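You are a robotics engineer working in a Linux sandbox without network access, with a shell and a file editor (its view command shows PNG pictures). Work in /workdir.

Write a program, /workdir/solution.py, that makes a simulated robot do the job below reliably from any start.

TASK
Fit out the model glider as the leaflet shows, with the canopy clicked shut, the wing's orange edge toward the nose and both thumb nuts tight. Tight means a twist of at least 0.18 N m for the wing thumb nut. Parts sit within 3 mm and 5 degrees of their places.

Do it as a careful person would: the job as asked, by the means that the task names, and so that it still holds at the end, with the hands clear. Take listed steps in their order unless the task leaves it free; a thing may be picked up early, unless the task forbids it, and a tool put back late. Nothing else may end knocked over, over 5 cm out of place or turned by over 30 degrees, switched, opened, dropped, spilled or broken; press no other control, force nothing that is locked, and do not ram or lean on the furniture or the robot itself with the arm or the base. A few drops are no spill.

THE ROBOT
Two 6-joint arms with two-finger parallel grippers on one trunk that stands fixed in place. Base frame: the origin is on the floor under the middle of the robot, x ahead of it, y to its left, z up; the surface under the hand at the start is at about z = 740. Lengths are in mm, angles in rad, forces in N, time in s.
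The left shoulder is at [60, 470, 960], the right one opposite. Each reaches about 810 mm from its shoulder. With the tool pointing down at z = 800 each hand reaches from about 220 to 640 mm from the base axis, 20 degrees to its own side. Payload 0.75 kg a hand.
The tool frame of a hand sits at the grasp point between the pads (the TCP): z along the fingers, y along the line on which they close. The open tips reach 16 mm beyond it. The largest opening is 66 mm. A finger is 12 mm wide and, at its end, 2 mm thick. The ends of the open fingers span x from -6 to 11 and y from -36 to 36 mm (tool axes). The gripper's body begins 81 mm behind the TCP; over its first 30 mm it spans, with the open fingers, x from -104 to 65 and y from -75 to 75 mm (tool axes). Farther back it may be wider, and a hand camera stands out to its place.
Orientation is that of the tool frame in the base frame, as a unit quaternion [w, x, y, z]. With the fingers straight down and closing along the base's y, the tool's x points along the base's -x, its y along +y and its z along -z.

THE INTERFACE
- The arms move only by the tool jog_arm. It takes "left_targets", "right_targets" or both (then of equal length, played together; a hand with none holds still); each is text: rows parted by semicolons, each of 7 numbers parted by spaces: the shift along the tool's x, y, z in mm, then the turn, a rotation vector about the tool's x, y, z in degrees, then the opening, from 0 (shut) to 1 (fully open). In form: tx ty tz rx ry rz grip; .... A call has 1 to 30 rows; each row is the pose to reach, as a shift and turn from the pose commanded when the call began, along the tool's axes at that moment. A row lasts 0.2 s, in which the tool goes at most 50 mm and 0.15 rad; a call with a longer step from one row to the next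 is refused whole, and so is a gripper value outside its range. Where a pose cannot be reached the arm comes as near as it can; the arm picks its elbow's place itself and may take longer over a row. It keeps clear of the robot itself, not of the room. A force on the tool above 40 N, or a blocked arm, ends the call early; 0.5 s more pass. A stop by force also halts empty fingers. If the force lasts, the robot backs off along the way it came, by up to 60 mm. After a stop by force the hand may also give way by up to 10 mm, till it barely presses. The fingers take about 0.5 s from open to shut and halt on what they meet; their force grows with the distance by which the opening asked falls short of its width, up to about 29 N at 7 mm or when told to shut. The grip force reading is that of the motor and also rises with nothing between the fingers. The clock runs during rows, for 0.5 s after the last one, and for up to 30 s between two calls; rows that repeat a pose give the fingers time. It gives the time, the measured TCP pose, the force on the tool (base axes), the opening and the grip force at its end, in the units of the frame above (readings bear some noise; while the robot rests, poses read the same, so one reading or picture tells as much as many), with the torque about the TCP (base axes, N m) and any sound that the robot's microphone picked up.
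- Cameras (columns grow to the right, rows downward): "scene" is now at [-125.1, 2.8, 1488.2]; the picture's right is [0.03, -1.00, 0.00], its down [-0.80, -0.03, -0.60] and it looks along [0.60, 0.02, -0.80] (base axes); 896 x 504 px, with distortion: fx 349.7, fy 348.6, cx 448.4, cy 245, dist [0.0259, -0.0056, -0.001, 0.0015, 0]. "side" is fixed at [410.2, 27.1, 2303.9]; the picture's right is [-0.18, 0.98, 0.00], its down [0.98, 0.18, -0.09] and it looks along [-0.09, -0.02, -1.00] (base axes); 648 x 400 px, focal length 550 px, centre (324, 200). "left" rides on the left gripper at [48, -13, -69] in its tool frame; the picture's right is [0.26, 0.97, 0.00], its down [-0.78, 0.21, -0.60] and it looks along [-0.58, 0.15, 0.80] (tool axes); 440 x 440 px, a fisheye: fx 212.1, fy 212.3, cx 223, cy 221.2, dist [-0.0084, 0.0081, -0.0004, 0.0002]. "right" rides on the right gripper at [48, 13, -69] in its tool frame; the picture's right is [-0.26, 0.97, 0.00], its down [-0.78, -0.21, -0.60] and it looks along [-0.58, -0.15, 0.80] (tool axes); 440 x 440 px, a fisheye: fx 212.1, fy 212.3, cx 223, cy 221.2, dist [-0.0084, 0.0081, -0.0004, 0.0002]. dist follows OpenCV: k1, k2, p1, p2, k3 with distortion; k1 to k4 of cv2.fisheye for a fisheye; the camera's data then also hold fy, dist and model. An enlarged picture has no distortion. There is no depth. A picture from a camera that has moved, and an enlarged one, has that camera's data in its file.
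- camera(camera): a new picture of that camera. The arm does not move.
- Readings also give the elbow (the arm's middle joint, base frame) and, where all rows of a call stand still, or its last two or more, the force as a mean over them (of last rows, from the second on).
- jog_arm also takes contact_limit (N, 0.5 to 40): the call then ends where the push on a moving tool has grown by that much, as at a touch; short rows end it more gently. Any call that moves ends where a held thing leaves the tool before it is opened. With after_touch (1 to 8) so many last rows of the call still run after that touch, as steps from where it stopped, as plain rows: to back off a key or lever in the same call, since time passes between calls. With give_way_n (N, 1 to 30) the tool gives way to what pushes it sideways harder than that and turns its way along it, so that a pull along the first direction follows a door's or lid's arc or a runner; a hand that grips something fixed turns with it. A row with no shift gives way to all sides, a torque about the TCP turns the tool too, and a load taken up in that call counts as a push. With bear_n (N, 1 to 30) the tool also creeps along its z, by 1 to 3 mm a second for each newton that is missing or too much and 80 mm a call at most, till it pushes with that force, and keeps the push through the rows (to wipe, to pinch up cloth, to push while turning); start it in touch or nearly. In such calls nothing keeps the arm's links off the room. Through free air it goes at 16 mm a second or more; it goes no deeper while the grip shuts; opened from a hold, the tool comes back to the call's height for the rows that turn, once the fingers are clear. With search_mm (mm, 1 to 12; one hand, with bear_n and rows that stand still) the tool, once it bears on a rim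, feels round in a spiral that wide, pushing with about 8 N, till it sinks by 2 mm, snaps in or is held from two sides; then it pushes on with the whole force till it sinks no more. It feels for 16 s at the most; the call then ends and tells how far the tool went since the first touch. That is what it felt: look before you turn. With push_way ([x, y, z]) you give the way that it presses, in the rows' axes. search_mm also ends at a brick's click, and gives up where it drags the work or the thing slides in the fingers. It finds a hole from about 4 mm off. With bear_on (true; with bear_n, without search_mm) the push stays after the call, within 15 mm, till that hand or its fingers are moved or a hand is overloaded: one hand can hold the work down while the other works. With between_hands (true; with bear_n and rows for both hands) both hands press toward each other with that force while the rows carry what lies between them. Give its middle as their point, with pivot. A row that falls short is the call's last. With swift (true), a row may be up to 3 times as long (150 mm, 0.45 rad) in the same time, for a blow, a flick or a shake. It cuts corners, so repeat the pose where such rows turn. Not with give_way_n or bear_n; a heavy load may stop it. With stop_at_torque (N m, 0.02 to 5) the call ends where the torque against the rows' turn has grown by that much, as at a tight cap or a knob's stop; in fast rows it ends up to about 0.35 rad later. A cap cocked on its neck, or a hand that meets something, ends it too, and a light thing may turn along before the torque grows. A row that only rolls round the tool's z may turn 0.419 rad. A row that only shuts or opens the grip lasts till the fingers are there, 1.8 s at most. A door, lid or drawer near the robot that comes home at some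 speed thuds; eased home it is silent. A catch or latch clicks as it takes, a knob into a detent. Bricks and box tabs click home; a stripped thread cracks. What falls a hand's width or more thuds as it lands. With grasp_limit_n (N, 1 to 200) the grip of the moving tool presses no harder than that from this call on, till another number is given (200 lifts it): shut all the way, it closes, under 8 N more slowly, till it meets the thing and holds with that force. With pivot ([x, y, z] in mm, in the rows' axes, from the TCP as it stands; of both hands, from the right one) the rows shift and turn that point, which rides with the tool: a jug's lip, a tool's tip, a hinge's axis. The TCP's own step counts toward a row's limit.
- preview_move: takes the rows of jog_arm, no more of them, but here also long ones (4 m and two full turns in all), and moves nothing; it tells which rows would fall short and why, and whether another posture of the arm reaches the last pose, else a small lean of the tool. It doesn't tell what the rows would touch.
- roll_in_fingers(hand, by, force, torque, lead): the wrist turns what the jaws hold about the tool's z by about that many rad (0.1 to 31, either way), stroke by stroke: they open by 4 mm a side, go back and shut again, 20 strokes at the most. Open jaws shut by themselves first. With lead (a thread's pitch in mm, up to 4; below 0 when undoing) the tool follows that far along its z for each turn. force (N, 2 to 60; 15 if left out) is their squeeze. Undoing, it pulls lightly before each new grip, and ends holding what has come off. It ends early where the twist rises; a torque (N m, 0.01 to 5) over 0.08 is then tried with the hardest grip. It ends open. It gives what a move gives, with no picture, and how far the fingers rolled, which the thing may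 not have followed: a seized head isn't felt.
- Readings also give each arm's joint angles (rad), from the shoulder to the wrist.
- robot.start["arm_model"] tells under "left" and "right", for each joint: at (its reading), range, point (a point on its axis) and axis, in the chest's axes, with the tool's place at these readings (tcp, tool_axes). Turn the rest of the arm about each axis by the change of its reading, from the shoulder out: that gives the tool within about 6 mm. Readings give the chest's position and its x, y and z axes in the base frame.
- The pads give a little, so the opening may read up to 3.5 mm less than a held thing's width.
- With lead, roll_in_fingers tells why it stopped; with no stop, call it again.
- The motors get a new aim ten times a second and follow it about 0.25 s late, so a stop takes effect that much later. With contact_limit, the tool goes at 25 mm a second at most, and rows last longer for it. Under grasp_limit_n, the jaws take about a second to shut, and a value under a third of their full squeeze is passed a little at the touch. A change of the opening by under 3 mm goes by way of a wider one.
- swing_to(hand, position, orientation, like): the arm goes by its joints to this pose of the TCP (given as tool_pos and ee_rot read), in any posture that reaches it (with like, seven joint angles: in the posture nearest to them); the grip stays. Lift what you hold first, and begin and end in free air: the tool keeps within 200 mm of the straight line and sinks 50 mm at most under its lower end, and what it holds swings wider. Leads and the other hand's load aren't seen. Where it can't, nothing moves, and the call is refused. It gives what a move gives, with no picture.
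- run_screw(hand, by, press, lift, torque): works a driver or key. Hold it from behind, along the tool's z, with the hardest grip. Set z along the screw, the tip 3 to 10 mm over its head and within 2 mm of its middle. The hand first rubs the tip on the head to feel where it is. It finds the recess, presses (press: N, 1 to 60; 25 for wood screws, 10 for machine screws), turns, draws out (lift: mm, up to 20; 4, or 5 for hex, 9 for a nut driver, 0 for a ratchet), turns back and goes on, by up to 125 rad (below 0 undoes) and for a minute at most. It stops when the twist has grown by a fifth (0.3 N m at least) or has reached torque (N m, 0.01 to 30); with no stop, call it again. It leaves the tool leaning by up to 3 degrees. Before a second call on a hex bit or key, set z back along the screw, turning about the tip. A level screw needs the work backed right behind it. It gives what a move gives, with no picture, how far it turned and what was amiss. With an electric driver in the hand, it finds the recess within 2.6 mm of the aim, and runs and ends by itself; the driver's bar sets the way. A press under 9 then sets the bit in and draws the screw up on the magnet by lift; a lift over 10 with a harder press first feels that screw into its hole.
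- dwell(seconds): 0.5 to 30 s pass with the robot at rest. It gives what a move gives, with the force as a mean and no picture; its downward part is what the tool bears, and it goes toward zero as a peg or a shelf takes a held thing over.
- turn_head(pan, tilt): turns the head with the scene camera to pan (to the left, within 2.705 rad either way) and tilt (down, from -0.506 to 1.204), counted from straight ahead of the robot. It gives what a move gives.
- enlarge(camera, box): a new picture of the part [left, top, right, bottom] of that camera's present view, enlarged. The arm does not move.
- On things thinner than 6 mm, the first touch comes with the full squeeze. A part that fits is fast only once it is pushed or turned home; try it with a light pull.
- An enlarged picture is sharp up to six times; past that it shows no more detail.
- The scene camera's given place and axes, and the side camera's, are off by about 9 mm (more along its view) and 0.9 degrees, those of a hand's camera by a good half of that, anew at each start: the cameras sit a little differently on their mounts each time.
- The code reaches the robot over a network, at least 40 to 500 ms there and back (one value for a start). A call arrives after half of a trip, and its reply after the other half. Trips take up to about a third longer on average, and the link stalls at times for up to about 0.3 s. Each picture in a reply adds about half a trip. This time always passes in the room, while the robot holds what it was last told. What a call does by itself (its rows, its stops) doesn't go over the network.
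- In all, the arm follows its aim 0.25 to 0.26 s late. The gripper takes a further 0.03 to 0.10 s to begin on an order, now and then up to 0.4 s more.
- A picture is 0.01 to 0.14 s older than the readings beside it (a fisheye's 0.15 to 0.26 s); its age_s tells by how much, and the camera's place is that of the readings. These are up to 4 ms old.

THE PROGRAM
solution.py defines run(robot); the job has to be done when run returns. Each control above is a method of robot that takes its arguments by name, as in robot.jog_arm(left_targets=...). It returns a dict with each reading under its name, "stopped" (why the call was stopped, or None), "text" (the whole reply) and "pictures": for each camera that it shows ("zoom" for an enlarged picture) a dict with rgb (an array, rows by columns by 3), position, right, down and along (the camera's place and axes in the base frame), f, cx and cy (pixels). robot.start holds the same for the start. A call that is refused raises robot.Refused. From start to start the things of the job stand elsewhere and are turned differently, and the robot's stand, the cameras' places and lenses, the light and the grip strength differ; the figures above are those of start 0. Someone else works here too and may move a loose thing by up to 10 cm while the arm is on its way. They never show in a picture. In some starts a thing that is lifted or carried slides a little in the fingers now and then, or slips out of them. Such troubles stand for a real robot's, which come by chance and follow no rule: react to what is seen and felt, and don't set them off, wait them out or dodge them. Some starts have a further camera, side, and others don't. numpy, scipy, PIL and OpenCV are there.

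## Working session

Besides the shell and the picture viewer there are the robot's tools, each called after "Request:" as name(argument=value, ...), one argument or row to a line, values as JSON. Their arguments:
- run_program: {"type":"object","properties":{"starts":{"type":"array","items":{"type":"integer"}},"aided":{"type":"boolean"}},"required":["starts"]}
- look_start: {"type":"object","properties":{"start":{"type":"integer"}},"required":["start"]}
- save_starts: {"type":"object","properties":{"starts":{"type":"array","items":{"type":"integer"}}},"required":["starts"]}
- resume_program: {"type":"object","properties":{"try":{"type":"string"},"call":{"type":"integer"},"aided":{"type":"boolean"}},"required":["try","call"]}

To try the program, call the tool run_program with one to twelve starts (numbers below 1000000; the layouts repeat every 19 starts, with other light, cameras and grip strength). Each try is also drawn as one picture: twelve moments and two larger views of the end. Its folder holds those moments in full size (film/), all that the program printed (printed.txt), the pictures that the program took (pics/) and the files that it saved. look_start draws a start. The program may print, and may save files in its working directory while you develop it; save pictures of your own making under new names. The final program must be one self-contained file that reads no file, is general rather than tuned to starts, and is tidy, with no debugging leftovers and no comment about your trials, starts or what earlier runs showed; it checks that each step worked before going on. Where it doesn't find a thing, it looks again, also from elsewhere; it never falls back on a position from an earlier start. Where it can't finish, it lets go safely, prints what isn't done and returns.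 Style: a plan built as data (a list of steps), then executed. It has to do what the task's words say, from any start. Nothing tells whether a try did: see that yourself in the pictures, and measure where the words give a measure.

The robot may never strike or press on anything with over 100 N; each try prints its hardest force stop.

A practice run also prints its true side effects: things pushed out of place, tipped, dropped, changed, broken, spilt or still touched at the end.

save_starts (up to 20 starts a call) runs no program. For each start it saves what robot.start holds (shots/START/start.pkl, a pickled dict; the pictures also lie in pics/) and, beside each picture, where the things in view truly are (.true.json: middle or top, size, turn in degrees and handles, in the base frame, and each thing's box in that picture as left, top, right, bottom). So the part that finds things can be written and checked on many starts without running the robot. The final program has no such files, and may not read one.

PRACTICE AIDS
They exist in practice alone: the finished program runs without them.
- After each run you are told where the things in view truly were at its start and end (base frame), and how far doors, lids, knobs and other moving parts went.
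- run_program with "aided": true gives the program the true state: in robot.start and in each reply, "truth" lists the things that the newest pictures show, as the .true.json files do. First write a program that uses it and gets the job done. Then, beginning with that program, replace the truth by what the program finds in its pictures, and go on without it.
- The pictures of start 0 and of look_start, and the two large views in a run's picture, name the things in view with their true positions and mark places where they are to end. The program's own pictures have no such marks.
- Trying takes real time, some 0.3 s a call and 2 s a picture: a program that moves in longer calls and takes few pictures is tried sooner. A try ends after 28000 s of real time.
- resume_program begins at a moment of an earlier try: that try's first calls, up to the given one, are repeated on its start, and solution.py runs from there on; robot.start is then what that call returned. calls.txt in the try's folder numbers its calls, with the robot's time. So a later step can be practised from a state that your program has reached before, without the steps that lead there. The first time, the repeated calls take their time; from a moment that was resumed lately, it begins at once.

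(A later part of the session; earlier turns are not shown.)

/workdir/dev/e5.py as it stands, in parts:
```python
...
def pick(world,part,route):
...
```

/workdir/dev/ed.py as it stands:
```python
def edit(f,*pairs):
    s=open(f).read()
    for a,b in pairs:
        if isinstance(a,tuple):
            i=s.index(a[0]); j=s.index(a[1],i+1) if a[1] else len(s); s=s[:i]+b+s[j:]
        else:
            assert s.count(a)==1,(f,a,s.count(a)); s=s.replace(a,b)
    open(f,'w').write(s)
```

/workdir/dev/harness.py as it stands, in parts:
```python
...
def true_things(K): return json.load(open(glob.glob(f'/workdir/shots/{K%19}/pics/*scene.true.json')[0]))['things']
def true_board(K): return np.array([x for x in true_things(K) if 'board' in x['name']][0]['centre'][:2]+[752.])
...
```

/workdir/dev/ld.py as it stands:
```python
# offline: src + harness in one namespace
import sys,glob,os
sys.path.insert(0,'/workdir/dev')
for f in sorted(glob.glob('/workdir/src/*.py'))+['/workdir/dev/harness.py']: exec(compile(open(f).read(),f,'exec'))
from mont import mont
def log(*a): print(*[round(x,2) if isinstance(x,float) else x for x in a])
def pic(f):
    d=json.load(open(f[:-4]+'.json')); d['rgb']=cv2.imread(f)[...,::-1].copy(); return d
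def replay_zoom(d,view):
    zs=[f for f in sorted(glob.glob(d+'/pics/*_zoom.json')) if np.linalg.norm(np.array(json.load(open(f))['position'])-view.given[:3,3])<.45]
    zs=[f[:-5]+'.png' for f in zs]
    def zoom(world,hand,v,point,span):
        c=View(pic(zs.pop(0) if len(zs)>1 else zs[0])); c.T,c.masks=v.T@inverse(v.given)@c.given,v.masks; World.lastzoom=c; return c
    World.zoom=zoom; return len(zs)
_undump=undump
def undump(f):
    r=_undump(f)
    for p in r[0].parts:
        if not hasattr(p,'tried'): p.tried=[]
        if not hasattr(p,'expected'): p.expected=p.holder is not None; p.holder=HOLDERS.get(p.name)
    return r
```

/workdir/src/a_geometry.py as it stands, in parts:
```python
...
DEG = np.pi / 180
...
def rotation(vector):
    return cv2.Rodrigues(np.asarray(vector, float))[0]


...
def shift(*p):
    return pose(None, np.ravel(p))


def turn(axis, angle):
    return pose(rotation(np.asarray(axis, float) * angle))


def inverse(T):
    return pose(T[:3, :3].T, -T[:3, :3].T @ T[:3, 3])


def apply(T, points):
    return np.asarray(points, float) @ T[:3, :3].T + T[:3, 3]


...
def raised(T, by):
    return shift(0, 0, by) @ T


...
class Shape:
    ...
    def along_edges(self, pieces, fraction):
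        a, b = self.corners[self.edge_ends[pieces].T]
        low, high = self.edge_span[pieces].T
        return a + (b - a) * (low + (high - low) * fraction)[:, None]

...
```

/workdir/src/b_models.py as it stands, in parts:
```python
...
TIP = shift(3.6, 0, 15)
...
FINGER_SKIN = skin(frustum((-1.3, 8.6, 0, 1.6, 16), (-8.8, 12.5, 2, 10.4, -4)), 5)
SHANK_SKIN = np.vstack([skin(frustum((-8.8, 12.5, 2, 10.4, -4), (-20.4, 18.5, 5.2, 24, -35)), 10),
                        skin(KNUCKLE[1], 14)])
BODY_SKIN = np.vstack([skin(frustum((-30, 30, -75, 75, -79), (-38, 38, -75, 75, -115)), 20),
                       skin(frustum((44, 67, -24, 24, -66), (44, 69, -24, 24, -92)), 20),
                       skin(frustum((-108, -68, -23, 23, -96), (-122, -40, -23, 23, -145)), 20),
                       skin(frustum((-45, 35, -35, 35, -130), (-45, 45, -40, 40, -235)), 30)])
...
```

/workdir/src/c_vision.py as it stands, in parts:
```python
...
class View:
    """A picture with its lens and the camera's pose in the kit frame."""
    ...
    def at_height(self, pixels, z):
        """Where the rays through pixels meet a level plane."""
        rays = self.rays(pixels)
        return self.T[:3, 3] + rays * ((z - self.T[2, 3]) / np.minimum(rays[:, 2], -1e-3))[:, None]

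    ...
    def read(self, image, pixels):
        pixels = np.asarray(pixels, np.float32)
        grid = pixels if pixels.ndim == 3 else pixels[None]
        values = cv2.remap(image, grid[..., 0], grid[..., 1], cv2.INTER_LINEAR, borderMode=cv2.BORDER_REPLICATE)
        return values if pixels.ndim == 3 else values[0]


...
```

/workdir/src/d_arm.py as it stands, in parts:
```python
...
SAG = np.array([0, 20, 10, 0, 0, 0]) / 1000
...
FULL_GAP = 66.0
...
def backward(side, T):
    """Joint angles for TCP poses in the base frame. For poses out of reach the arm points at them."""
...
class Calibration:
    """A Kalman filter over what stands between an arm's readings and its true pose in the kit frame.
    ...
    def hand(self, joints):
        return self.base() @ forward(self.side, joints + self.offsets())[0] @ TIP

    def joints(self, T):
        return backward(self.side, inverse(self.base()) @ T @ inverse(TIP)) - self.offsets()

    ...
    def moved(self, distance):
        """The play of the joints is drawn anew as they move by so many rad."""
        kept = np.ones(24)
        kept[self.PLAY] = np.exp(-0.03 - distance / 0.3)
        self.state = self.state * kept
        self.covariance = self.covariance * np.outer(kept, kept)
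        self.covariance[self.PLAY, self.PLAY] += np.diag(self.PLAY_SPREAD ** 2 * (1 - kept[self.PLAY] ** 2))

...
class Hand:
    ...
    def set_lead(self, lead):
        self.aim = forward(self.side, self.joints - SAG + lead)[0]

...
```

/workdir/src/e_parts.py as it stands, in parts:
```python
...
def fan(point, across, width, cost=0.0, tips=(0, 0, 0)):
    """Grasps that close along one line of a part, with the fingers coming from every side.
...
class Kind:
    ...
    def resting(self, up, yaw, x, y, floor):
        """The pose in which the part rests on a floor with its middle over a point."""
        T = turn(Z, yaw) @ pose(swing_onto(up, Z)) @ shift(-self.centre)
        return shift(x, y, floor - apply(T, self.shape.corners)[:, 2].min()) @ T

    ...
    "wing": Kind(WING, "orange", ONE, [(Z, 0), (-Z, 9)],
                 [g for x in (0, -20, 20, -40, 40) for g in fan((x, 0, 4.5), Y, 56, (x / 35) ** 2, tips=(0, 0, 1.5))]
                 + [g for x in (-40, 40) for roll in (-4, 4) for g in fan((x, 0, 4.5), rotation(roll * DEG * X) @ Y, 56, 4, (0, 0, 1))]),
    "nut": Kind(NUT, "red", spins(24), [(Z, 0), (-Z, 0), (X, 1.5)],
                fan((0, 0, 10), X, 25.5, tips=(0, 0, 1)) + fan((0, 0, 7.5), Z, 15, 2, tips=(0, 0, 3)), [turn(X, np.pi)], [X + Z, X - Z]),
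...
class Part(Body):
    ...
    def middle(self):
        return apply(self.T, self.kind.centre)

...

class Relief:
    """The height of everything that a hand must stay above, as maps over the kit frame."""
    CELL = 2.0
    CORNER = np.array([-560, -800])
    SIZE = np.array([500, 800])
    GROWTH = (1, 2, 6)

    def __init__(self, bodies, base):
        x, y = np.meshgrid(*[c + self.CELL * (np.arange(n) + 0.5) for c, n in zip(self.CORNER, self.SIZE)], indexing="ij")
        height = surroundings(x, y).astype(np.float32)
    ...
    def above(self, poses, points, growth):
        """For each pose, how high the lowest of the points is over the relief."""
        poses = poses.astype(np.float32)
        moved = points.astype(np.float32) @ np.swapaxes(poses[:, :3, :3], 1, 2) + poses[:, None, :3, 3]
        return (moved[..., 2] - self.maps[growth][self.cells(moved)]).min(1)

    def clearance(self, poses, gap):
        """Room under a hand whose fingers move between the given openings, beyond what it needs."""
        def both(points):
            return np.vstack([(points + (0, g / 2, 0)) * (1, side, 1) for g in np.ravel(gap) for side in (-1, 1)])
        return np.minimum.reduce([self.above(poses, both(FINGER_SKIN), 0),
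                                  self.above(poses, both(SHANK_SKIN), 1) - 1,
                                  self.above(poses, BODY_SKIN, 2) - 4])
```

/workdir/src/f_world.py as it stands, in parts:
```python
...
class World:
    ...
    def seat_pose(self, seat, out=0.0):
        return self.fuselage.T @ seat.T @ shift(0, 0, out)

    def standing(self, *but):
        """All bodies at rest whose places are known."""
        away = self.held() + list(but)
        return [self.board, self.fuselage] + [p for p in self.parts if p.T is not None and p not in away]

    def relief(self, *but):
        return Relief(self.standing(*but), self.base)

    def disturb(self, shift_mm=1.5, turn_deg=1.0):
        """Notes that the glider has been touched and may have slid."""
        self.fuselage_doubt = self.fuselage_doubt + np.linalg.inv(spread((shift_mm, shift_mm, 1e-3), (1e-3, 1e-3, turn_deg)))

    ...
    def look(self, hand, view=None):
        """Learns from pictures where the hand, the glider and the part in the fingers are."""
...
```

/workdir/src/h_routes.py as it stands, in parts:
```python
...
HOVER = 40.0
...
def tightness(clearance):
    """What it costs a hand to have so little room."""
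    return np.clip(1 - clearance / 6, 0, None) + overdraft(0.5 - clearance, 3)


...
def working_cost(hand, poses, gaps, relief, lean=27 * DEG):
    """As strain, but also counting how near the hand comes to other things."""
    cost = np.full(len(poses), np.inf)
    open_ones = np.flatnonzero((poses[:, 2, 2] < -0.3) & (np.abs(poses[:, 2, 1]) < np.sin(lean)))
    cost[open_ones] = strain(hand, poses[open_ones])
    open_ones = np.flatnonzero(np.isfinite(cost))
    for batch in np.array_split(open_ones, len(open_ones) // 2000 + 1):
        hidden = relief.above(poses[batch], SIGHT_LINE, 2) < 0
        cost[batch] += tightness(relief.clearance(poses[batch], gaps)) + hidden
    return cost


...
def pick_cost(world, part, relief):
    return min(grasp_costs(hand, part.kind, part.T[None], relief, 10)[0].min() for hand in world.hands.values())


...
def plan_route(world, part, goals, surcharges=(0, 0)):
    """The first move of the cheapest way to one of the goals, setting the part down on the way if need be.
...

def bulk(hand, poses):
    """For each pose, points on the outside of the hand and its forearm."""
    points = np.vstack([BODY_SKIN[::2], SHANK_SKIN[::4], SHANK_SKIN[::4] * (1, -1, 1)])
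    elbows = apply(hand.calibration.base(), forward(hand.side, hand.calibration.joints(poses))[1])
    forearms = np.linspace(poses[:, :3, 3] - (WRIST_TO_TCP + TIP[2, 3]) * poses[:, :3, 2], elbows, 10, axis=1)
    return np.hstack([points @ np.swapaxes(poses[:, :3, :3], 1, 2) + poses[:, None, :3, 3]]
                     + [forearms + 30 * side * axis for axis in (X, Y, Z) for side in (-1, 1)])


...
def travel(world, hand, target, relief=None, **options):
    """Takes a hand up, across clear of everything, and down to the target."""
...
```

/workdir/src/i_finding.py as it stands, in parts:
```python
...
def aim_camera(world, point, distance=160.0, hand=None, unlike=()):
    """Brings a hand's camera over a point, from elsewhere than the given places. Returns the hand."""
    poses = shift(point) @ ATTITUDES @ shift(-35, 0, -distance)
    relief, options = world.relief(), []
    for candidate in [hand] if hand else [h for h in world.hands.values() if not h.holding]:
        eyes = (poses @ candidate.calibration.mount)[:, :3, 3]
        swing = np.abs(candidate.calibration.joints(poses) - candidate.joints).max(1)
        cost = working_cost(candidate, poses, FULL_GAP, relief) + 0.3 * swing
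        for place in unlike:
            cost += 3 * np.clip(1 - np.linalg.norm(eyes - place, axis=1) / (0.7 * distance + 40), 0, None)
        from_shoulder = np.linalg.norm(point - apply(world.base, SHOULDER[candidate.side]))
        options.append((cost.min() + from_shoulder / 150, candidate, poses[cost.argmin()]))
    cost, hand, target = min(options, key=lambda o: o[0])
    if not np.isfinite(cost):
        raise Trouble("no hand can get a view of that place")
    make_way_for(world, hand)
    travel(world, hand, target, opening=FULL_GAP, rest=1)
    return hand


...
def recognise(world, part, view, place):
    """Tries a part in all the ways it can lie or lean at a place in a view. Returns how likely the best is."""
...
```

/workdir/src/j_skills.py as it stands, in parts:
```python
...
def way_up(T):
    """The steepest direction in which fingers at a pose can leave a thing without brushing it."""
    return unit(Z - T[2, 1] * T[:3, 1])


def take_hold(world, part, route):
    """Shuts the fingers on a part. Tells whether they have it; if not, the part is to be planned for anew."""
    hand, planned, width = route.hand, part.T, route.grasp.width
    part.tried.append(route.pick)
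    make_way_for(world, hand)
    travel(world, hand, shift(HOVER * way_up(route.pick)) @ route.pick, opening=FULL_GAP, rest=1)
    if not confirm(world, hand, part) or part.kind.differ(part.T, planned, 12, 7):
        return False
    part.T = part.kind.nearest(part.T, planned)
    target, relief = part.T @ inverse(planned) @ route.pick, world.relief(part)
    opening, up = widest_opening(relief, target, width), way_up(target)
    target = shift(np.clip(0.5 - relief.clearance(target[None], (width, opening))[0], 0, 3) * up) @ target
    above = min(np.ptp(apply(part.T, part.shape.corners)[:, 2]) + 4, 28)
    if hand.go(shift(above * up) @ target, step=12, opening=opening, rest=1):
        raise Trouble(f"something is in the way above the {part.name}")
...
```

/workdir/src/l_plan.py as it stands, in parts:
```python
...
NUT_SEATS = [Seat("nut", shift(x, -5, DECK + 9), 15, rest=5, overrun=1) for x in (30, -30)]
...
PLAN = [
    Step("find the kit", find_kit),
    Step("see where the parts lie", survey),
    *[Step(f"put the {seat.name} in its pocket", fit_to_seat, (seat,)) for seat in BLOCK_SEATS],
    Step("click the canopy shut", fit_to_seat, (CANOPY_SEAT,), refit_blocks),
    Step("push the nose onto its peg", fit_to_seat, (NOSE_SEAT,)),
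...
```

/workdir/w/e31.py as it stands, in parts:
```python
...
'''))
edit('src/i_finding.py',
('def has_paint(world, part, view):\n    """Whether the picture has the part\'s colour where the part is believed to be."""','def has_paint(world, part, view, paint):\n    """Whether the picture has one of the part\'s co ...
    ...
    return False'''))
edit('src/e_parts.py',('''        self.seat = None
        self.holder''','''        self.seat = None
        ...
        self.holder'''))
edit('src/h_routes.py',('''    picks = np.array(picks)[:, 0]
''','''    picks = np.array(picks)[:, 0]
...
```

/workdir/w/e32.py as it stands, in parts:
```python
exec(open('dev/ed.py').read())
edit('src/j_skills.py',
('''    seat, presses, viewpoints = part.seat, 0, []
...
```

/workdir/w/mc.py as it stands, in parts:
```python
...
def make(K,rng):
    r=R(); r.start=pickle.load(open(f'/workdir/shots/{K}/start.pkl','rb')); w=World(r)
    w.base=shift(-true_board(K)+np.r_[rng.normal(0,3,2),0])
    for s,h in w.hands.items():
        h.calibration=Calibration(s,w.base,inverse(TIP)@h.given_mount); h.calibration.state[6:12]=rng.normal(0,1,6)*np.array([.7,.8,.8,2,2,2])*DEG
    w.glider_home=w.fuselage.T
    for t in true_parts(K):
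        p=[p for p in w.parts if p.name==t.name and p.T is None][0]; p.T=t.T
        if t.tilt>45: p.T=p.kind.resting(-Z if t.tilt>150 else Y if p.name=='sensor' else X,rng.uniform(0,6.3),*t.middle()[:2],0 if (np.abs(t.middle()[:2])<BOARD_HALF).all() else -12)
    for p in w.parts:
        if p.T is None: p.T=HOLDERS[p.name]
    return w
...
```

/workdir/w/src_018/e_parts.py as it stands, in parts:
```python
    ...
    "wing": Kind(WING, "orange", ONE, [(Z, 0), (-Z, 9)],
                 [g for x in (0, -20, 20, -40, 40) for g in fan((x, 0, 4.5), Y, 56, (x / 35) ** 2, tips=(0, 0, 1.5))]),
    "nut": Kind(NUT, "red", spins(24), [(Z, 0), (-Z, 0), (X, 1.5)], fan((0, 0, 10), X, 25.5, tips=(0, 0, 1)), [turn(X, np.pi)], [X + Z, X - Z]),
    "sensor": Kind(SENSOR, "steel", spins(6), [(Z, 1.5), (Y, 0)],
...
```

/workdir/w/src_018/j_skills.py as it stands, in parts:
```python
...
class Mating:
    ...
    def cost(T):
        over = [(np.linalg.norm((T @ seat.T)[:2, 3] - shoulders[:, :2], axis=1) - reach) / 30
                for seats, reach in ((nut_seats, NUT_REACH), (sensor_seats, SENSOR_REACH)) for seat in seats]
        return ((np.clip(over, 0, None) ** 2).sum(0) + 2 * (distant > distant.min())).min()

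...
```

```bash
cd /workdir && python3 - <<'EOF'
exec(open('dev/ed.py').read())
edit('src/e_parts.py',("""tips=(0, 0, 1.5))]
                 + [g for x in (-40, 40) for roll in (-4, 4) for g in fan((x, 0, 4.5), rotation(roll * DEG * X) @ Y, 56, 4, (0, 0, 1))]),
""","""tips=(0, 0, 1.5))]),
"""))
EOF
cat > w/s217.py <<'EOF'
src=open('/workdir/w/mc.py').read().split('for K in map(int')[0]; exec(src)
K=8; rng=np.random.default_rng(0); w=make(K,rng); w.base=shift(-true_board(K)); D='/workdir/runs/024_start217/pics/'
for s,h in w.hands.items():
    h.calibration=Calibration(s,w.base,inverse(TIP)@View(pic(D+f'000_{s}.png')).given.dot(np.eye(4)) if 0 else inverse(TIP)@h.given_mount)
w.fuselage.T=shift(3,5,0)@turn(Z,-2*DEG)
for st in PLAN:
    if st.skill is fit_to_seat:
        s=st.arguments[0]
        if s is NUT_SEATS[1]: break
        p=[p for p in w.parts if p.name==s.name and not p.seat][0]; p.T,p.seat=w.seat_pose(s),s
h=w.hands['right']; nut=[p for p in w.parts if p.name=='nut' and not p.seat][0]; tb=true_board(K)
def see(f):
    v=View(pic(D+f+'_right.png')); T=v.given@inverse(h.given_mount); j=backward('right',T); h.calibration.moved(np.abs(j-h.joints)); h.joints=j; h.read_pose=T; h.set_lead(np.zeros(6))
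    w.disturb(4,3); v=w.look(h,v); log(f,w.seen,tw(np.eye(4),w.fuselage.T),j); return v
see('677'); see('669'); see('677'); v=see('680')
nut.T=nut.kind.resting(Z,0,364-tb[0],-207-tb[1],0); pl=v.at_height(np.array([207,132.]),7)[0]; log(recognise(w,nut,v,pl),nut.middle()+tb,nut.T[:3,2])
see('669'); j0=h.joints.copy()
for n in range(2):
    r=plan_route(w,nut,w.seat_pose(NUT_SEATS[1],5)[None]); log(r.cost,r.hand.side,r.staging is not None,h.calibration.joints(r.pick),r.pick[:3,3]+tb,r.pick[:3,2])
    rows=[]; h.command=lambda aims,**k: rows.extend(aims)
    h.joints=j0.copy(); h.set_lead(np.zeros(6))
    try: travel(w,h,shift(HOVER*way_up(r.pick))@r.pick,opening=FULL_GAP,rest=1)
    except Exception as e: log(e)
    rel=w.relief()
    for i,A in enumerate(rows):
        q=backward('right',A)+SAG; T=h.calibration.hand(q); log(i+1,q,(T[:3,3]+tb).round(),rel.clearance(T[None],66).round())
    nut.tried+= [r.pick]*3
EOF
python3 w/s217.py
```

```text
677 0.68 [  6.35 -26.34   0.    -0.     0.     9.13] [0.81 0.54 1.08 0.06 1.44 2.38]
669 0.62 [ 13.12 -33.05   0.    -0.     0.01   0.12] [ 0.9   0.54  1.08  0.03  1.28 -0.15]
677 0.68 [  6.22 -26.26   0.    -0.01   0.01   9.13] [0.81 0.54 1.08 0.06 1.44 2.38]
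680 0.52 [  6.09 -25.4    0.    -0.01   0.01   9.34] [ 0.59  0.3   2.13  0.57  0.47 -1.18]
0.68 [ 362.86 -211.36  759.44] [0. 0. 1.]
669 0.64 [ 12.03 -31.64   0.    -0.01   0.02   0.17] [ 0.9   0.54  1.08  0.03  1.28 -0.15]
0.79 right False [0.46 0.46 2.13 1.03 0.56 1.13] [ 362.88 -210.86  761.08] [ 0.01  0.5  -0.87]
1 [ 0.87  0.51  1.13  0.06  1.26 -0.05] [400. -45. 961.] [124.]
2 [0.85 0.48 1.18 0.08 1.24 0.05] [400. -54. 960.] [111.]
3 [0.83 0.46 1.23 0.11 1.22 0.14] [400. -64. 959.] [118.]
4 [0.81 0.43 1.27 0.14 1.21 0.24] [399. -73. 958.] [113.]
5 [0.78 0.41 1.32 0.17 1.19 0.34] [399. -83. 956.] [109.]
6 [0.76 0.38 1.37 0.2  1.17 0.44] [398. -92. 955.] [108.]
7 [0.74 0.36 1.41 0.22 1.15 0.53] [ 396. -101.  954.] [92.]
8 [0.72 0.33 1.46 0.25 1.14 0.63] [ 395. -110.  953.] [73.]
9 [0.69 0.31 1.51 0.28 1.12 0.72] [ 393. -119.  952.] [58.]
10 [0.67 0.28 1.55 0.3  1.1  0.82] [ 391. -128.  950.] [67.]
11 [0.65 0.26 1.6  0.33 1.09 0.91] [ 389. -137.  949.] [78.]
12 [0.63 0.24 1.64 0.36 1.07 1.  ] [ 387. -145.  948.] [99.]
13 [0.61 0.21 1.69 0.38 1.05 1.1 ] [ 384. -154.  947.] [98.]
14 [0.59 0.19 1.73 0.41 1.04 1.19] [ 382. -163.  945.] [98.]
15 [0.56 0.16 1.78 0.44 1.02 1.28] [ 379. -171.  944.] [89.]
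16 [0.54 0.14 1.82 0.46 1.   1.37] [ 376. -179.  942.] [51.]
17 [0.52 0.12 1.87 0.49 0.99 1.47] [ 373. -188.  940.] [36.]
18 [0.5  0.09 1.91 0.52 0.97 1.56] [ 370. -196.  938.] [29.]
19 [0.48 0.07 1.95 0.54 0.96 1.65] [ 367. -204.  936.] [29.]
20 [0.46 0.05 2.   0.57 0.94 1.74] [ 363. -213.  934.] [179.]
21 [0.46 0.11 2.04 0.61 0.87 1.66] [ 362. -213.  900.] [144.]
22 [0.46 0.18 2.08 0.68 0.78 1.56] [ 362. -213.  865.] [110.]
23 [0.46 0.27 2.11 0.77 0.69 1.45] [ 361. -213.  831.] [75.]
24 [0.46 0.36 2.13 0.88 0.62 1.31] [ 361. -214.  796.] [41.]
1.42 right False [ 0.48  0.46  2.12  1.01  0.56 -1.97] [ 362.88 -210.86  761.08] [ 0.01  0.5  -0.87]
1 [ 0.83  0.46  1.23  0.11  1.22 -0.35] [401. -64. 959.] [122.]
2 [ 0.75  0.37  1.4   0.21  1.16 -0.58] [398. -99. 955.] [96.]
3 [ 0.66  0.27  1.58  0.32  1.09 -0.84] [ 391. -136.  950.] [90.]
4 [ 0.57  0.16  1.78  0.44  1.02 -1.11] [ 379. -175.  943.] [35.]
5 [ 0.48  0.05  1.98  0.56  0.94 -1.39] [ 363. -213.  934.] [47.]
6 [ 0.48  0.11  2.02  0.6   0.87 -1.45] [ 362. -213.  900.] [12.]
7 [ 0.48  0.18  2.07  0.67  0.78 -1.55] [ 362. -213.  865.] [-23.]
8 [ 0.48  0.26  2.1   0.76  0.7  -1.66] [ 361. -213.  831.] [75.]
9 [ 0.48  0.35  2.12  0.86  0.63 -1.8 ] [ 361. -214.  796.] [40.]
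```

```bash
cd /workdir && cat >> w/s217.py <<'EOF'
nut.tried=[]; r=plan_route(w,nut,w.seat_pose(NUT_SEATS[1],5)[None]); rel=w.relief(nut)
both=lambda P:np.vstack([(P+(0,33,0))*(1,s,1) for s in (-1,1)])
for name in ('fin','tailplane'):
    p=[p for p in w.parts if p.name==name][0]; sh=p.shape; e=np.arange(len(sh.edge_solid)); P=apply(p.T,np.vstack([sh.along_edges(e,f) for f in np.linspace(0,1,20)])); tree=KDTree(P)
    for up in (140,110,80,60,40,20,0):
        T=raised(r.pick,up); o=[]
        for S in (both(FINGER_SKIN),both(SHANK_SKIN),BODY_SKIN):
            d,i=tree.query(apply(T,S)); k=d.argmin(); o+=[d.min().round(),(S[k]+TIP[:3,3]).round()]
        log(name,up,*o,'|',[rel.above(T[None],S,2).round()[0] for S in (both(FINGER_SKIN),both(SHANK_SKIN),BODY_SKIN)])
log(len(FINGER_SKIN),len(SHANK_SKIN),len(BODY_SKIN))
EOF
python3 w/s217.py | tail -15
```

```text
fin 140 5.0 [10. 38.  8.] 14.0 [12. 43. -4.] 84.0 [ 44.  24. -66.] | [np.float32(-11.0), np.float32(9.0), np.float32(162.0)]
fin 110 5.0 [11. 40.  4.] 6.0 [12. 43. -4.] 56.0 [ 44.  24. -66.] | [np.float32(-41.0), np.float32(-21.0), np.float32(132.0)]
fin 80 6.0 [ 9. 35. 16.] 9.0 [12. 43. -4.] 30.0 [ 44.  24. -66.] | [np.float32(-71.0), np.float32(-51.0), np.float32(102.0)]
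fin 60 8.0 [10. 38.  8.] 11.0 [12. 39. -4.] 19.0 [ 56.  24. -66.] | [np.float32(-91.0), np.float32(-71.0), np.float32(82.0)]
fin 40 17.0 [12. 39. -4.] 14.0 [ 32.  39. -48.] 17.0 [ 56.  24. -66.] | [np.float32(-111.0), np.float32(-91.0), np.float32(62.0)]
fin 20 35.0 [12. 39. -4.] 16.0 [ 32.  39. -48.] 17.0 [ 69.  24. -92.] | [np.float32(-131.0), np.float32(-111.0), np.float32(42.0)]
fin 0 54.0 [12. 39. -4.] 17.0 [ 32.  39. -48.] 17.0 [ 56.  24. -66.] | [np.float32(-151.0), np.float32(-131.0), np.float32(22.0)]
tailplane 140 65.0 [-1. 33. 16.] 83.0 [-9. 35. -4.] 156.0 [-15.   0. -79.] | [np.float32(-11.0), np.float32(9.0), np.float32(162.0)]
tailplane 110 36.0 [-1. 33. 16.] 56.0 [-9. 35. -4.] 127.0 [ 44.  -8. -66.] | [np.float32(-41.0), np.float32(-21.0), np.float32(132.0)]
tailplane 80 10.0 [ 9. 33. 16.] 30.0 [ 7. 35. -4.] 98.0 [ 44.  -8. -66.] | [np.float32(-71.0), np.float32(-51.0), np.float32(102.0)]
tailplane 60 6.0 [ 9. 33. 12.] 14.0 [12. 35. -4.] 78.0 [ 44.  -8. -66.] | [np.float32(-91.0), np.float32(-71.0), np.float32(82.0)]
tailplane 40 13.0 [12. 35. -4.] 13.0 [12. 35. -4.] 59.0 [ 44.  -8. -66.] | [np.float32(-111.0), np.float32(-91.0), np.float32(62.0)]
tailplane 20 28.0 [12. 35. -4.] 19.0 [ 17.  37. -27.] 40.0 [ 44.  -8. -66.] | [np.float32(-131.0), np.float32(-111.0), np.float32(42.0)]
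tailplane 0 47.0 [12. 35. -4.] 16.0 [ 32.  39. -48.] 22.0 [ 44.  -8. -66.] | [np.float32(-151.0), np.float32(-131.0), np.float32(22.0)]
92 130 310
```

```bash
cd /workdir && python3 - <<'EOF'
exec(open('dev/ed.py').read())
edit('src/e_parts.py',(("""        def both(points):
""",None),'''        return np.minimum.reduce([self.above(poses, on_both_fingers(FINGER_SKIN, gap), 0),
                                  self.above(poses, on_both_fingers(SHANK_SKIN, gap), 1) - 1,
                                  self.above(poses, BODY_SKIN, 2) - 4])

    def leeway(self, poses, gap):
        """Room under fingers that come down fast and so may stray sideways."""
        return self.above(poses, on_both_fingers(np.vstack([FINGER_SKIN[::3], SHANK_SKIN[::2]]), gap), 2)
'''),
("""class Relief:
""","""def on_both_fingers(points, gaps):
    return np.vstack([(points + (0, gap / 2, 0)) * (1, side, 1) for gap in np.ravel(gaps) for side in (-1, 1)])


class Relief:
"""))
edit('src/h_routes.py',("""        cost[batch] += tightness(relief.clearance(poses[batch], gaps)) + hidden
""","""        grazing = relief.leeway(raised(poses[batch], HOVER), np.max(gaps)) < 0
        cost[batch] += tightness(relief.clearance(poses[batch], gaps)) + hidden + 2 * grazing
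"""),
("""def bulk(hand, poses):
""",'''def viewing_gap(relief, T, width):
    """How far to open fingers on their way down to a pose: fully, for a good view, unless they would graze something."""
    return max(np.minimum([FULL_GAP, width + 22, width + 10], FULL_GAP), key=lambda gap: min(relief.leeway(T[None], gap)[0], 0))


def bulk(hand, poses):
'''))
edit('src/j_skills.py',("""    travel(world, hand, shift(HOVER * way_up(route.pick)) @ route.pick, opening=FULL_GAP, rest=1)
""","""    hover = shift(HOVER * way_up(route.pick)) @ route.pick
    travel(world, hand, hover, opening=viewing_gap(world.relief(part), hover, width), rest=1)
"""))
edit('src/i_finding.py',("""relief) + 0.3 * swing
""","""relief) + 0.3 * swing + 2 * (relief.leeway(poses, FULL_GAP) < 0)
"""))
EOF
sed -i 's/opening=FULL_GAP,rest=1)/opening=viewing_gap(w.relief(nut),raised(r.pick,40),25.5),rest=1); log("gap",viewing_gap(w.relief(nut),raised(r.pick,40),25.5))/' w/s217.py; python3 w/s217.py | grep -v "^[0-9]* \[" | cut -c1-200; grep -n "def raised" -A4 src/a_geometry.py
```

```text
677 0.68 [  6.35 -26.34   0.    -0.     0.     9.13] [0.81 0.54 1.08 0.06 1.44 2.38]
669 0.62 [ 13.12 -33.05   0.    -0.     0.01   0.12] [ 0.9   0.54  1.08  0.03  1.28 -0.15]
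677 0.68 [  6.22 -26.26   0.    -0.01   0.01   9.13] [0.81 0.54 1.08 0.06 1.44 2.38]
680 0.52 [  6.09 -25.4    0.    -0.01   0.01   9.34] [ 0.59  0.3   2.13  0.57  0.47 -1.18]
0.68 [ 362.86 -211.36  759.44] [0. 0. 1.]
669 0.64 [ 12.03 -31.64   0.    -0.01   0.02   0.17] [ 0.9   0.54  1.08  0.03  1.28 -0.15]
2.79 right False [0.46 0.46 2.13 1.03 0.56 1.13] [ 362.88 -210.86  761.08] [ 0.01  0.5  -0.87]
gap 35.5
3.42 right False [ 0.48  0.46  2.12  1.01  0.56 -1.97] [ 362.88 -210.86  761.08] [ 0.01  0.5  -0.87]
gap 35.5
fin 140 5.0 [10. 38.  8.] 14.0 [12. 43. -4.] 84.0 [ 44.  24. -66.] | [np.float32(-11.0), np.float32(9.0), np.float32(162.0)]
fin 110 5.0 [11. 40.  4.] 6.0 [12. 43. -4.] 56.0 [ 44.  24. -66.] | [np.float32(-41.0), np.float32(-21.0), np.float32(132.0)]
fin 80 6.0 [ 9. 35. 16.] 9.0 [12. 43. -4.] 30.0 [ 44.  24. -66.] | [np.float32(-71.0), np.float32(-51.0), np.float32(102.0)]
fin 60 8.0 [10. 38.  8.] 11.0 [12. 39. -4.] 19.0 [ 56.  24. -66.] | [np.float32(-91.0), np.float32(-71.0), np.float32(82.0)]
fin 40 17.0 [12. 39. -4.] 14.0 [ 32.  39. -48.] 17.0 [ 56.  24. -66.] | [np.float32(-111.0), np.float32(-91.0), np.float32(62.0)]
fin 20 35.0 [12. 39. -4.] 16.0 [ 32.  39. -48.] 17.0 [ 69.  24. -92.] | [np.float32(-131.0), np.float32(-111.0), np.float32(42.0)]
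fin 0 54.0 [12. 39. -4.] 17.0 [ 32.  39. -48.] 17.0 [ 56.  24. -66.] | [np.float32(-151.0), np.float32(-131.0), np.float32(22.0)]
tailplane 140 65.0 [-1. 33. 16.] 83.0 [-9. 35. -4.] 156.0 [-15.   0. -79.] | [np.float32(-11.0), np.float32(9.0), np.float32(162.0)]
tailplane 110 36.0 [-1. 33. 16.] 56.0 [-9. 35. -4.] 127.0 [ 44.  -8. -66.] | [np.float32(-41.0), np.float32(-21.0), np.float32(132.0)]
tailplane 80 10.0 [ 9. 33. 16.] 30.0 [ 7. 35. -4.] 98.0 [ 44.  -8. -66.] | [np.float32(-71.0), np.float32(-51.0), np.float32(102.0)]
tailplane 60 6.0 [ 9. 33. 12.] 14.0 [12. 35. -4.] 78.0 [ 44.  -8. -66.] | [np.float32(-91.0), np.float32(-71.0), np.float32(82.0)]
tailplane 40 13.0 [12. 35. -4.] 13.0 [12. 35. -4.] 59.0 [ 44.  -8. -66.] | [np.float32(-111.0), np.float32(-91.0), np.float32(62.0)]
tailplane 20 28.0 [12. 35. -4.] 19.0 [ 17.  37. -27.] 40.0 [ 44.  -8. -66.] | [np.float32(-131.0), np.float32(-111.0), np.float32(42.0)]
tailplane 0 47.0 [12. 35. -4.] 16.0 [ 32.  39. -48.] 22.0 [ 44.  -8. -66.] | [np.float32(-151.0), np.float32(-131.0), np.float32(22.0)]
92 130 310
66:def raised(T, by):
67-    return shift(0, 0, by) @ T
68-
69-
70-def levelled(T):
```

```bash
cd /workdir && sed -i 's/w.base=shift(-true_board(K)+np.r_\[rng.normal(0,3,2),0\])/w.base=shift(-true_board(K)+np.r_[rng.normal(0,1.2,2),0])/' w/mc.py && sed -i 's/h.calibration=Calibration(s,w.base,inverse(TIP)@h.given_mount); h.calibration.state\[6:12\]/h.calibration=Calibration(s,w.base,inverse(TIP)@h.given_mount); h.calibration.state[:2]=rng.normal(0,6,2); h.calibration.state[6:12]/' w/mc.py && export OMP_NUM_THREADS=1 && (timeout 560 python3 w/mc.py 11 0 1 2 3 4 5 6 7 8 9 > w/mc_a.txt 2>&1 & timeout 560 python3 w/mc.py 11 10 11 12 13 14 15 16 17 18 > w/mc_b.txt 2>&1; wait); cat w/mc_a.txt w/mc_b.txt
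```

```text
0 ~ balL0 batL0 logL1 canL0 h[0,0] nosL0 h[0,0] taiR0 h[0,0] finR0 winR2 nutR0 turnr37/0 nutR0 turnr37/0 h[0,0] senR1 ~ h[0,0] senR6 againr0 againl0 18s
1 balL7+ ~ batL2 logR6+ ~ canL1 h[0,6] nosL0 h[0,0] taiR0 h[0,0] finR0 winR1 slider[-19 -36 -18] nutR0 turnr37/0 nutR0 turnr37/0 h[0,0] senR2 ~ h[0,0] senR1 slider[-6  0  2] againr0 againl0 18s
2 ~ balL0 batL9++ logL1 canL0 h[0,0] nosL0 h[0,0] taiR0 h[0,0] finR0 winR2 nutR0 turnr37/0 HARD(nut [-109. -438.    1.] inf) NOROUTE nut turnr37/0 ~ h[0,0] senR1 h[0,0] senR0 againr0 againl0 22s
3 balL1 batL1 logL2 ~ canL0 h[0,1] nosL0 h[0,0] taiR0 h[0,0] finR0 winR2 nutR0 turnr37/0 nutR0 turnr37/0 h[0,0] senR2 h[0,0] senR0 againr0 againl0 8s
4 balL3 batL0 ~ logL1 canL0 h[0,0] nosL0 h[0,0] taiR0 h[0,0] finR0 winR2 ~ nutR0 turnr37/0 nutR0 turnr37/0 ~ h[0,0] senR2 ~ h[0,0] senR0 againr0 againl0 11s
5 balL1 batL1 logL2 canL1 h[0,0] nosL0 aside h[0,0] taiR0 h[0,0] finR0 winR1 aside slidel[ -21 -110    0] nutR0 turnr37/0 nutR0 turnr37/0 ~ h[0,0] senR2 ~ h[0,0] senR1 slidel[5 5 1] againr0 againl0 14s
6 balL0 batL1 logL9++ ~ canL0 h[0,0] nosL0 h[0,0] taiR0 h[0,0] finR0 winR2 nutR0 turnr37/0 nutL16++ turnr37/0 h[0,0] senR1 h[0,0] senR0 againr0 againl0 19s
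7 balL0 batL9++ logL1 canL0 h[0,0] nosL0 aside h[0,0] taiR0 h[0,0] finR0 winR2 nutR0 turnr37/0 nutR0 turnr37/0 h[0,0] senR1 ~ h[0,0] senR6 againr0 againl0 35s
8 balL1 ~ batL0 logL0 canL0 h[0,0] nosL0 h[0,0] taiR0 h[0,0] finR0 winR2 slidel[-25 -57   2] nutR0 turnr37/0 nutR0 turnr37/0 h[0,0] senR1 h[0,0] senR1 slidel[ 1 -2  0] againr0 againl0 11s
9 balL0 batL0 logL1 canL0 h[0,0] nosL0 h[1,0] taiR1 h[1,0] finR1 winL3 aside aside slidel[ -23 -152  -15] nutR0 turnr37/0 nutR0 turnr37/0 h[0,0] senR6 h[0,0] senR12+ slidel[-1 -4  1] againr1 againl0 43s
10 balL0 batL1 logL0 canL0 h[0,0] nosL0 h[0,0] taiR0 h[0,0] finR0 winR2 slidel[-28 -88   4] nutR0 turnr37/0 ~ nutR0 turnr37/0 h[0,0] senR1 h[0,0] senR0 slidel[-3  1 -5] againr0 againl0 11s
11 balL0 ~ batL1 logL4+ canL0 h[0,0] nosL0 aside h[0,0] taiR0 h[0,0] finR0 winR2 nutR0 turnr37/0 nutR0 turnr37/0 h[0,0] senR1 h[0,0] senR12+ againr0 againl0 36s
12 balL0 batL1 logL1 canL0 h[0,0] nosL0 aside aside h[0,0] taiR0 h[0,0] finR0 winR1 nutR0 turnr37/0 nutR1 turnr37/0 h[0,0] senR5 h[0,0] senR11+ againr0 againl0 49s
13 ~ balL0 batL0 logL0 canL0 h[0,0] nosL0 h[0,0] taiR0 h[0,0] finR0 winR2 nutR0 turnr37/0 nutR10+ turnr37/0 h[0,0] senR2 h[0,0] senR1 againr0 againl0 10s
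14 balL0 batL1 logL1 canL0 h[0,0] nosL0 h[0,0] taiR0 h[0,0] finR0 winR2 slidel[ -19 -149   -1] ~ nutR0 turnr37/0 ~ nutR2 turnr37/0 h[0,0] senR2 h[0,0] senR2 slidel[5 4 4] againr1 againl0 12s
15 balL2 batL0 logL9++ ~ canL0 h[0,0] nosL0 h[0,0] taiR0 h[0,0] finR0 winR2 nutR0 turnr37/0 nutR3 turnr37/0 h[0,0] senR1 h[0,0] senR0 againr0 againl0 14s
16 balL0 batL6+ ~ logL1 canL0 h[0,0] nosL0 h[0,0] taiR0 h[0,0] finR0 winL2 slidel[ -18 -150  -15] ~ nutR0 turnr37/0 nutR1 turnr37/0 ~ h[0,0] senR1 h[0,0] senR0 slidel[ 1 -4 -1] againr0 againl0 15s
17 balL0 batL0 logL6+ canL0 h[0,0] nosL0 h[0,0] taiR0 h[0,0] finR0 winR2 nutR0 turnr37/0 nutR0 turnr37/0 h[0,0] senR2 HARD(sensor [ -98. -443.   -4.] inf) h[0,0] NOROUTE sensor againr0 againl0 26s
18 balL0 batL1 ~ logL1 canL0 h[0,0] nosL0 h[0,0] taiR0 h[0,0] finR0 winR2 nutR0 turnr37/0 nutR0 turnr37/0 h[0,0] senR1 h[0,0] senR1 againr0 againl0 11s
```

```bash
cd /workdir && cat > w/near.py <<'EOF'
src=open('/workdir/w/mc.py').read().split('for K in map(int')[0]; exec(src)
for K,name,at in ((2,'nut',(-109,-438)),(17,'sensor',(-98,-443))):
  print([(t['name'],t['centre'],t['tilt']) for t in true_things(K) if name in t['name']],true_board(K))
  for seed in range(4):
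    rng=np.random.default_rng(seed); w=make(K,rng); p=min([p for p in w.parts if p.name==name],key=lambda p:np.linalg.norm(p.middle()[:2]-at)); o=[]
    b0=shift(-true_board(K))
    for dx in (-8,-4,0,4):
        w.base=shift(dx,0,0)@b0; o.append(round(float(pick_cost(w,p,w.relief(p))),1))
    log(K,seed,p.middle(),p.T[:3,2],o,'no platform',pick_cost(w,p,Relief(w.standing(p),shift(-200,0,0)@b0)),'alone',pick_cost(w,p,Relief([w.board],b0)))
EOF
python3 w/near.py; grep -h "plan_route\|get_at\|TROUBLE" runs/023_start192/log.txt runs/022_start173/log.txt runs/022_start188/log.txt | cut -c1-150 | grep -i "nut\|sensor\|TROUBLE"
```

```text
[('wing thumb nut', [330.0, -569.0, 747.0], 0), ('wing thumb nut', [242.0, -532.0, 752.0], 58)] [351. -94. 752.]
2 0 [-109.  -438.     0.9] [ 0.89 -0.46  0.  ] [16.1, 16.1, 16.1, 16.1] no platform 16.07 alone 16.07
2 1 [-109.  -438.     0.9] [ 0.08 -1.    0.  ] [1.0, 1.0, 1.0, 1.0] no platform 1.03 alone 1.03
2 2 [-109.  -438.     0.9] [-0.38 -0.92  0.  ] [1.5, 1.5, 1.5, 1.5] no platform 1.53 alone 1.53
2 3 [-109.  -438.     0.9] [ 0.27 -0.96  0.  ] [inf, inf, inf, inf] no platform inf alone inf
[('wingtip sensor', [297.0, -488.0, 751.0], 110), ('wingtip sensor', [438.0, -440.0, 770.0], 0)] [395. -45. 752.]
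17 0 [ -98.   -443.     -3.51] [0.46 0.89 0.  ] [2.2, 2.2, 2.2, 2.2] no platform 2.23 alone 2.23
17 1 [ -98.   -443.     -3.51] [1.   0.08 0.  ] [1.8, 1.8, 1.8, 1.8] no platform 1.84 alone 1.84
17 2 [ -98.   -443.     -3.51] [ 0.92 -0.38  0.  ] [inf, inf, inf, inf] no platform inf alone inf
17 3 [ -98.   -443.     -3.51] [0.96 0.27 0.  ] [inf, inf, inf, inf] no platform inf alone inf
[471 683] plan_route nut 0.07 right z [-.07 -.11 -.99] w 25.5 stage None
[471 683] plan_route nut 1.62 right z [-.14 .18 -.97] w 25.5 stage None
[629 1010] plan_route nut 1.62 right z [-.14 .18 -.97] w 25.5 stage None
[779 1365] plan_route sensor 0.38 right z [.00 -.00 -1.00] w 17 stage None
[779 1365] plan_route sensor 0.51 right z [-.05 -.12 -.99] w 17 stage None
[842 1461] plan_route sensor 0.51 right z [-.05 -.12 -.99] w 17 stage None
[994 1691] plan_route sensor 0.61 right z [-.01 .00 -1.00] w 17 stage None
[1037 1758] plan_route sensor 0.59 right z [-.00 .00 -1.00] w 17 stage None
[465 706] plan_route nut 0.08 right z [-.06 -.11 -.99] w 25.5 stage None
[465 706] plan_route nut 1.63 right z [-.12 .17 -.98] w 25.5 stage None
[624 1048] plan_route nut 1.62 right z [-.12 .17 -.98] w 25.5 stage None
[778 1386] plan_route sensor 0.65 right z [-.05 -.12 -.99] w 17 stage None
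[778 1386] plan_route sensor 0.6 right z [.01 .13 -.99] w 17 stage None
[834 1475] plan_route sensor 0.49 right z [-.05 -.12 -.99] w 17 stage None
[290 454] TROUBLE Trouble("the nose isn't in its place")
[517 822] plan_route nut 0.18 right z [-.07 -.25 -.97] w 25.5 stage None
[517 822] plan_route nut 0.09 right z [.02 -.06 -1.00] w 25.5 stage None
[673 1169] plan_route nut 0.18 right z [-.07 -.25 -.97] w 25.5 stage None
[826 1503] plan_route sensor 26.86 right z [.18 -.43 -.88] w 16.3 stage [-16.9 -356.6 8.5][.00 1.00 .00] 8s
[826 1503] plan_route sensor 1.24 right z [.07 -.38 -.92] w 17 stage None
[885 1614] plan_route sensor 27.47 right z [.18 -.43 -.88] w 16.3 stage [2.7 -352.7 8.5][.00 1.00 .00] 4s
[912 1668] plan_route sensor 5.91 right z [.43 -.43 -.79] w 19.5 stage None 5s
```

```bash
cd /workdir && python3 - <<'EOF'
exec(open('dev/ed.py').read())
edit('src/h_routes.py',("""    return max(np.minimum([FULL_GAP, width + 22, width + 10], FULL_GAP), key=lambda gap: min(relief.leeway(T[None], gap)[0], 0))
""","""    openings = np.minimum([FULL_GAP, width + 22, width + 10], FULL_GAP)
    return next((gap for gap in openings if relief.leeway(T[None], gap)[0] > 0), openings[-1])
"""))
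EOF
python3 w/s217.py | grep "gap"; python3 dev/build.py && awk 'length>140' solution.py | wc -l; cp -r src bak/src_025; diff bak/src_023b/i_finding.py src/i_finding.py; grep -n "nudge\b" src/*.py | wc -l
```

```text
gap 35.5
gap 35.5
0
17c17,18
<         cost = working_cost(candidate, poses, FULL_GAP, relief) + 0.3 * np.abs(candidate.calibration.joints(poses) - candidate.joints).max(1)
---
>         swing = np.abs(candidate.calibration.joints(poses) - candidate.joints).max(1)
>         cost = working_cost(candidate, poses, FULL_GAP, relief) + 0.3 * swing + 2 * (relief.leeway(poses, FULL_GAP) < 0)
20c21,22
<         options.append((cost.min() + np.linalg.norm(point - apply(world.base, SHOULDER[candidate.side])) / 150, candidate, poses[cost.argmin()]))
---
>         from_shoulder = np.linalg.norm(point - apply(world.base, SHOULDER[candidate.side]))
>         options.append((cost.min() + from_shoulder / 150, candidate, poses[cost.argmin()]))
44c46,47
<         level = view.faces(points, 6) & (hits.normal[:, 2] > 0.5) & ~beside_fingers & (apply(inverse(world.base), self.points)[:, 0] > 176)
---
>         off_platform = apply(inverse(world.base), self.points)[:, 0] > PLATFORM_EDGE + 1
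>         level = view.faces(points, 6) & (hits.normal[:, 2] > 0.5) & ~beside_fingers & off_platform
255,256d257
<     left, right = (hand.calibration.base() for hand in world.hands.values())
<     world.base = nudge(left, twist_between(left, right) / 2)
5
```

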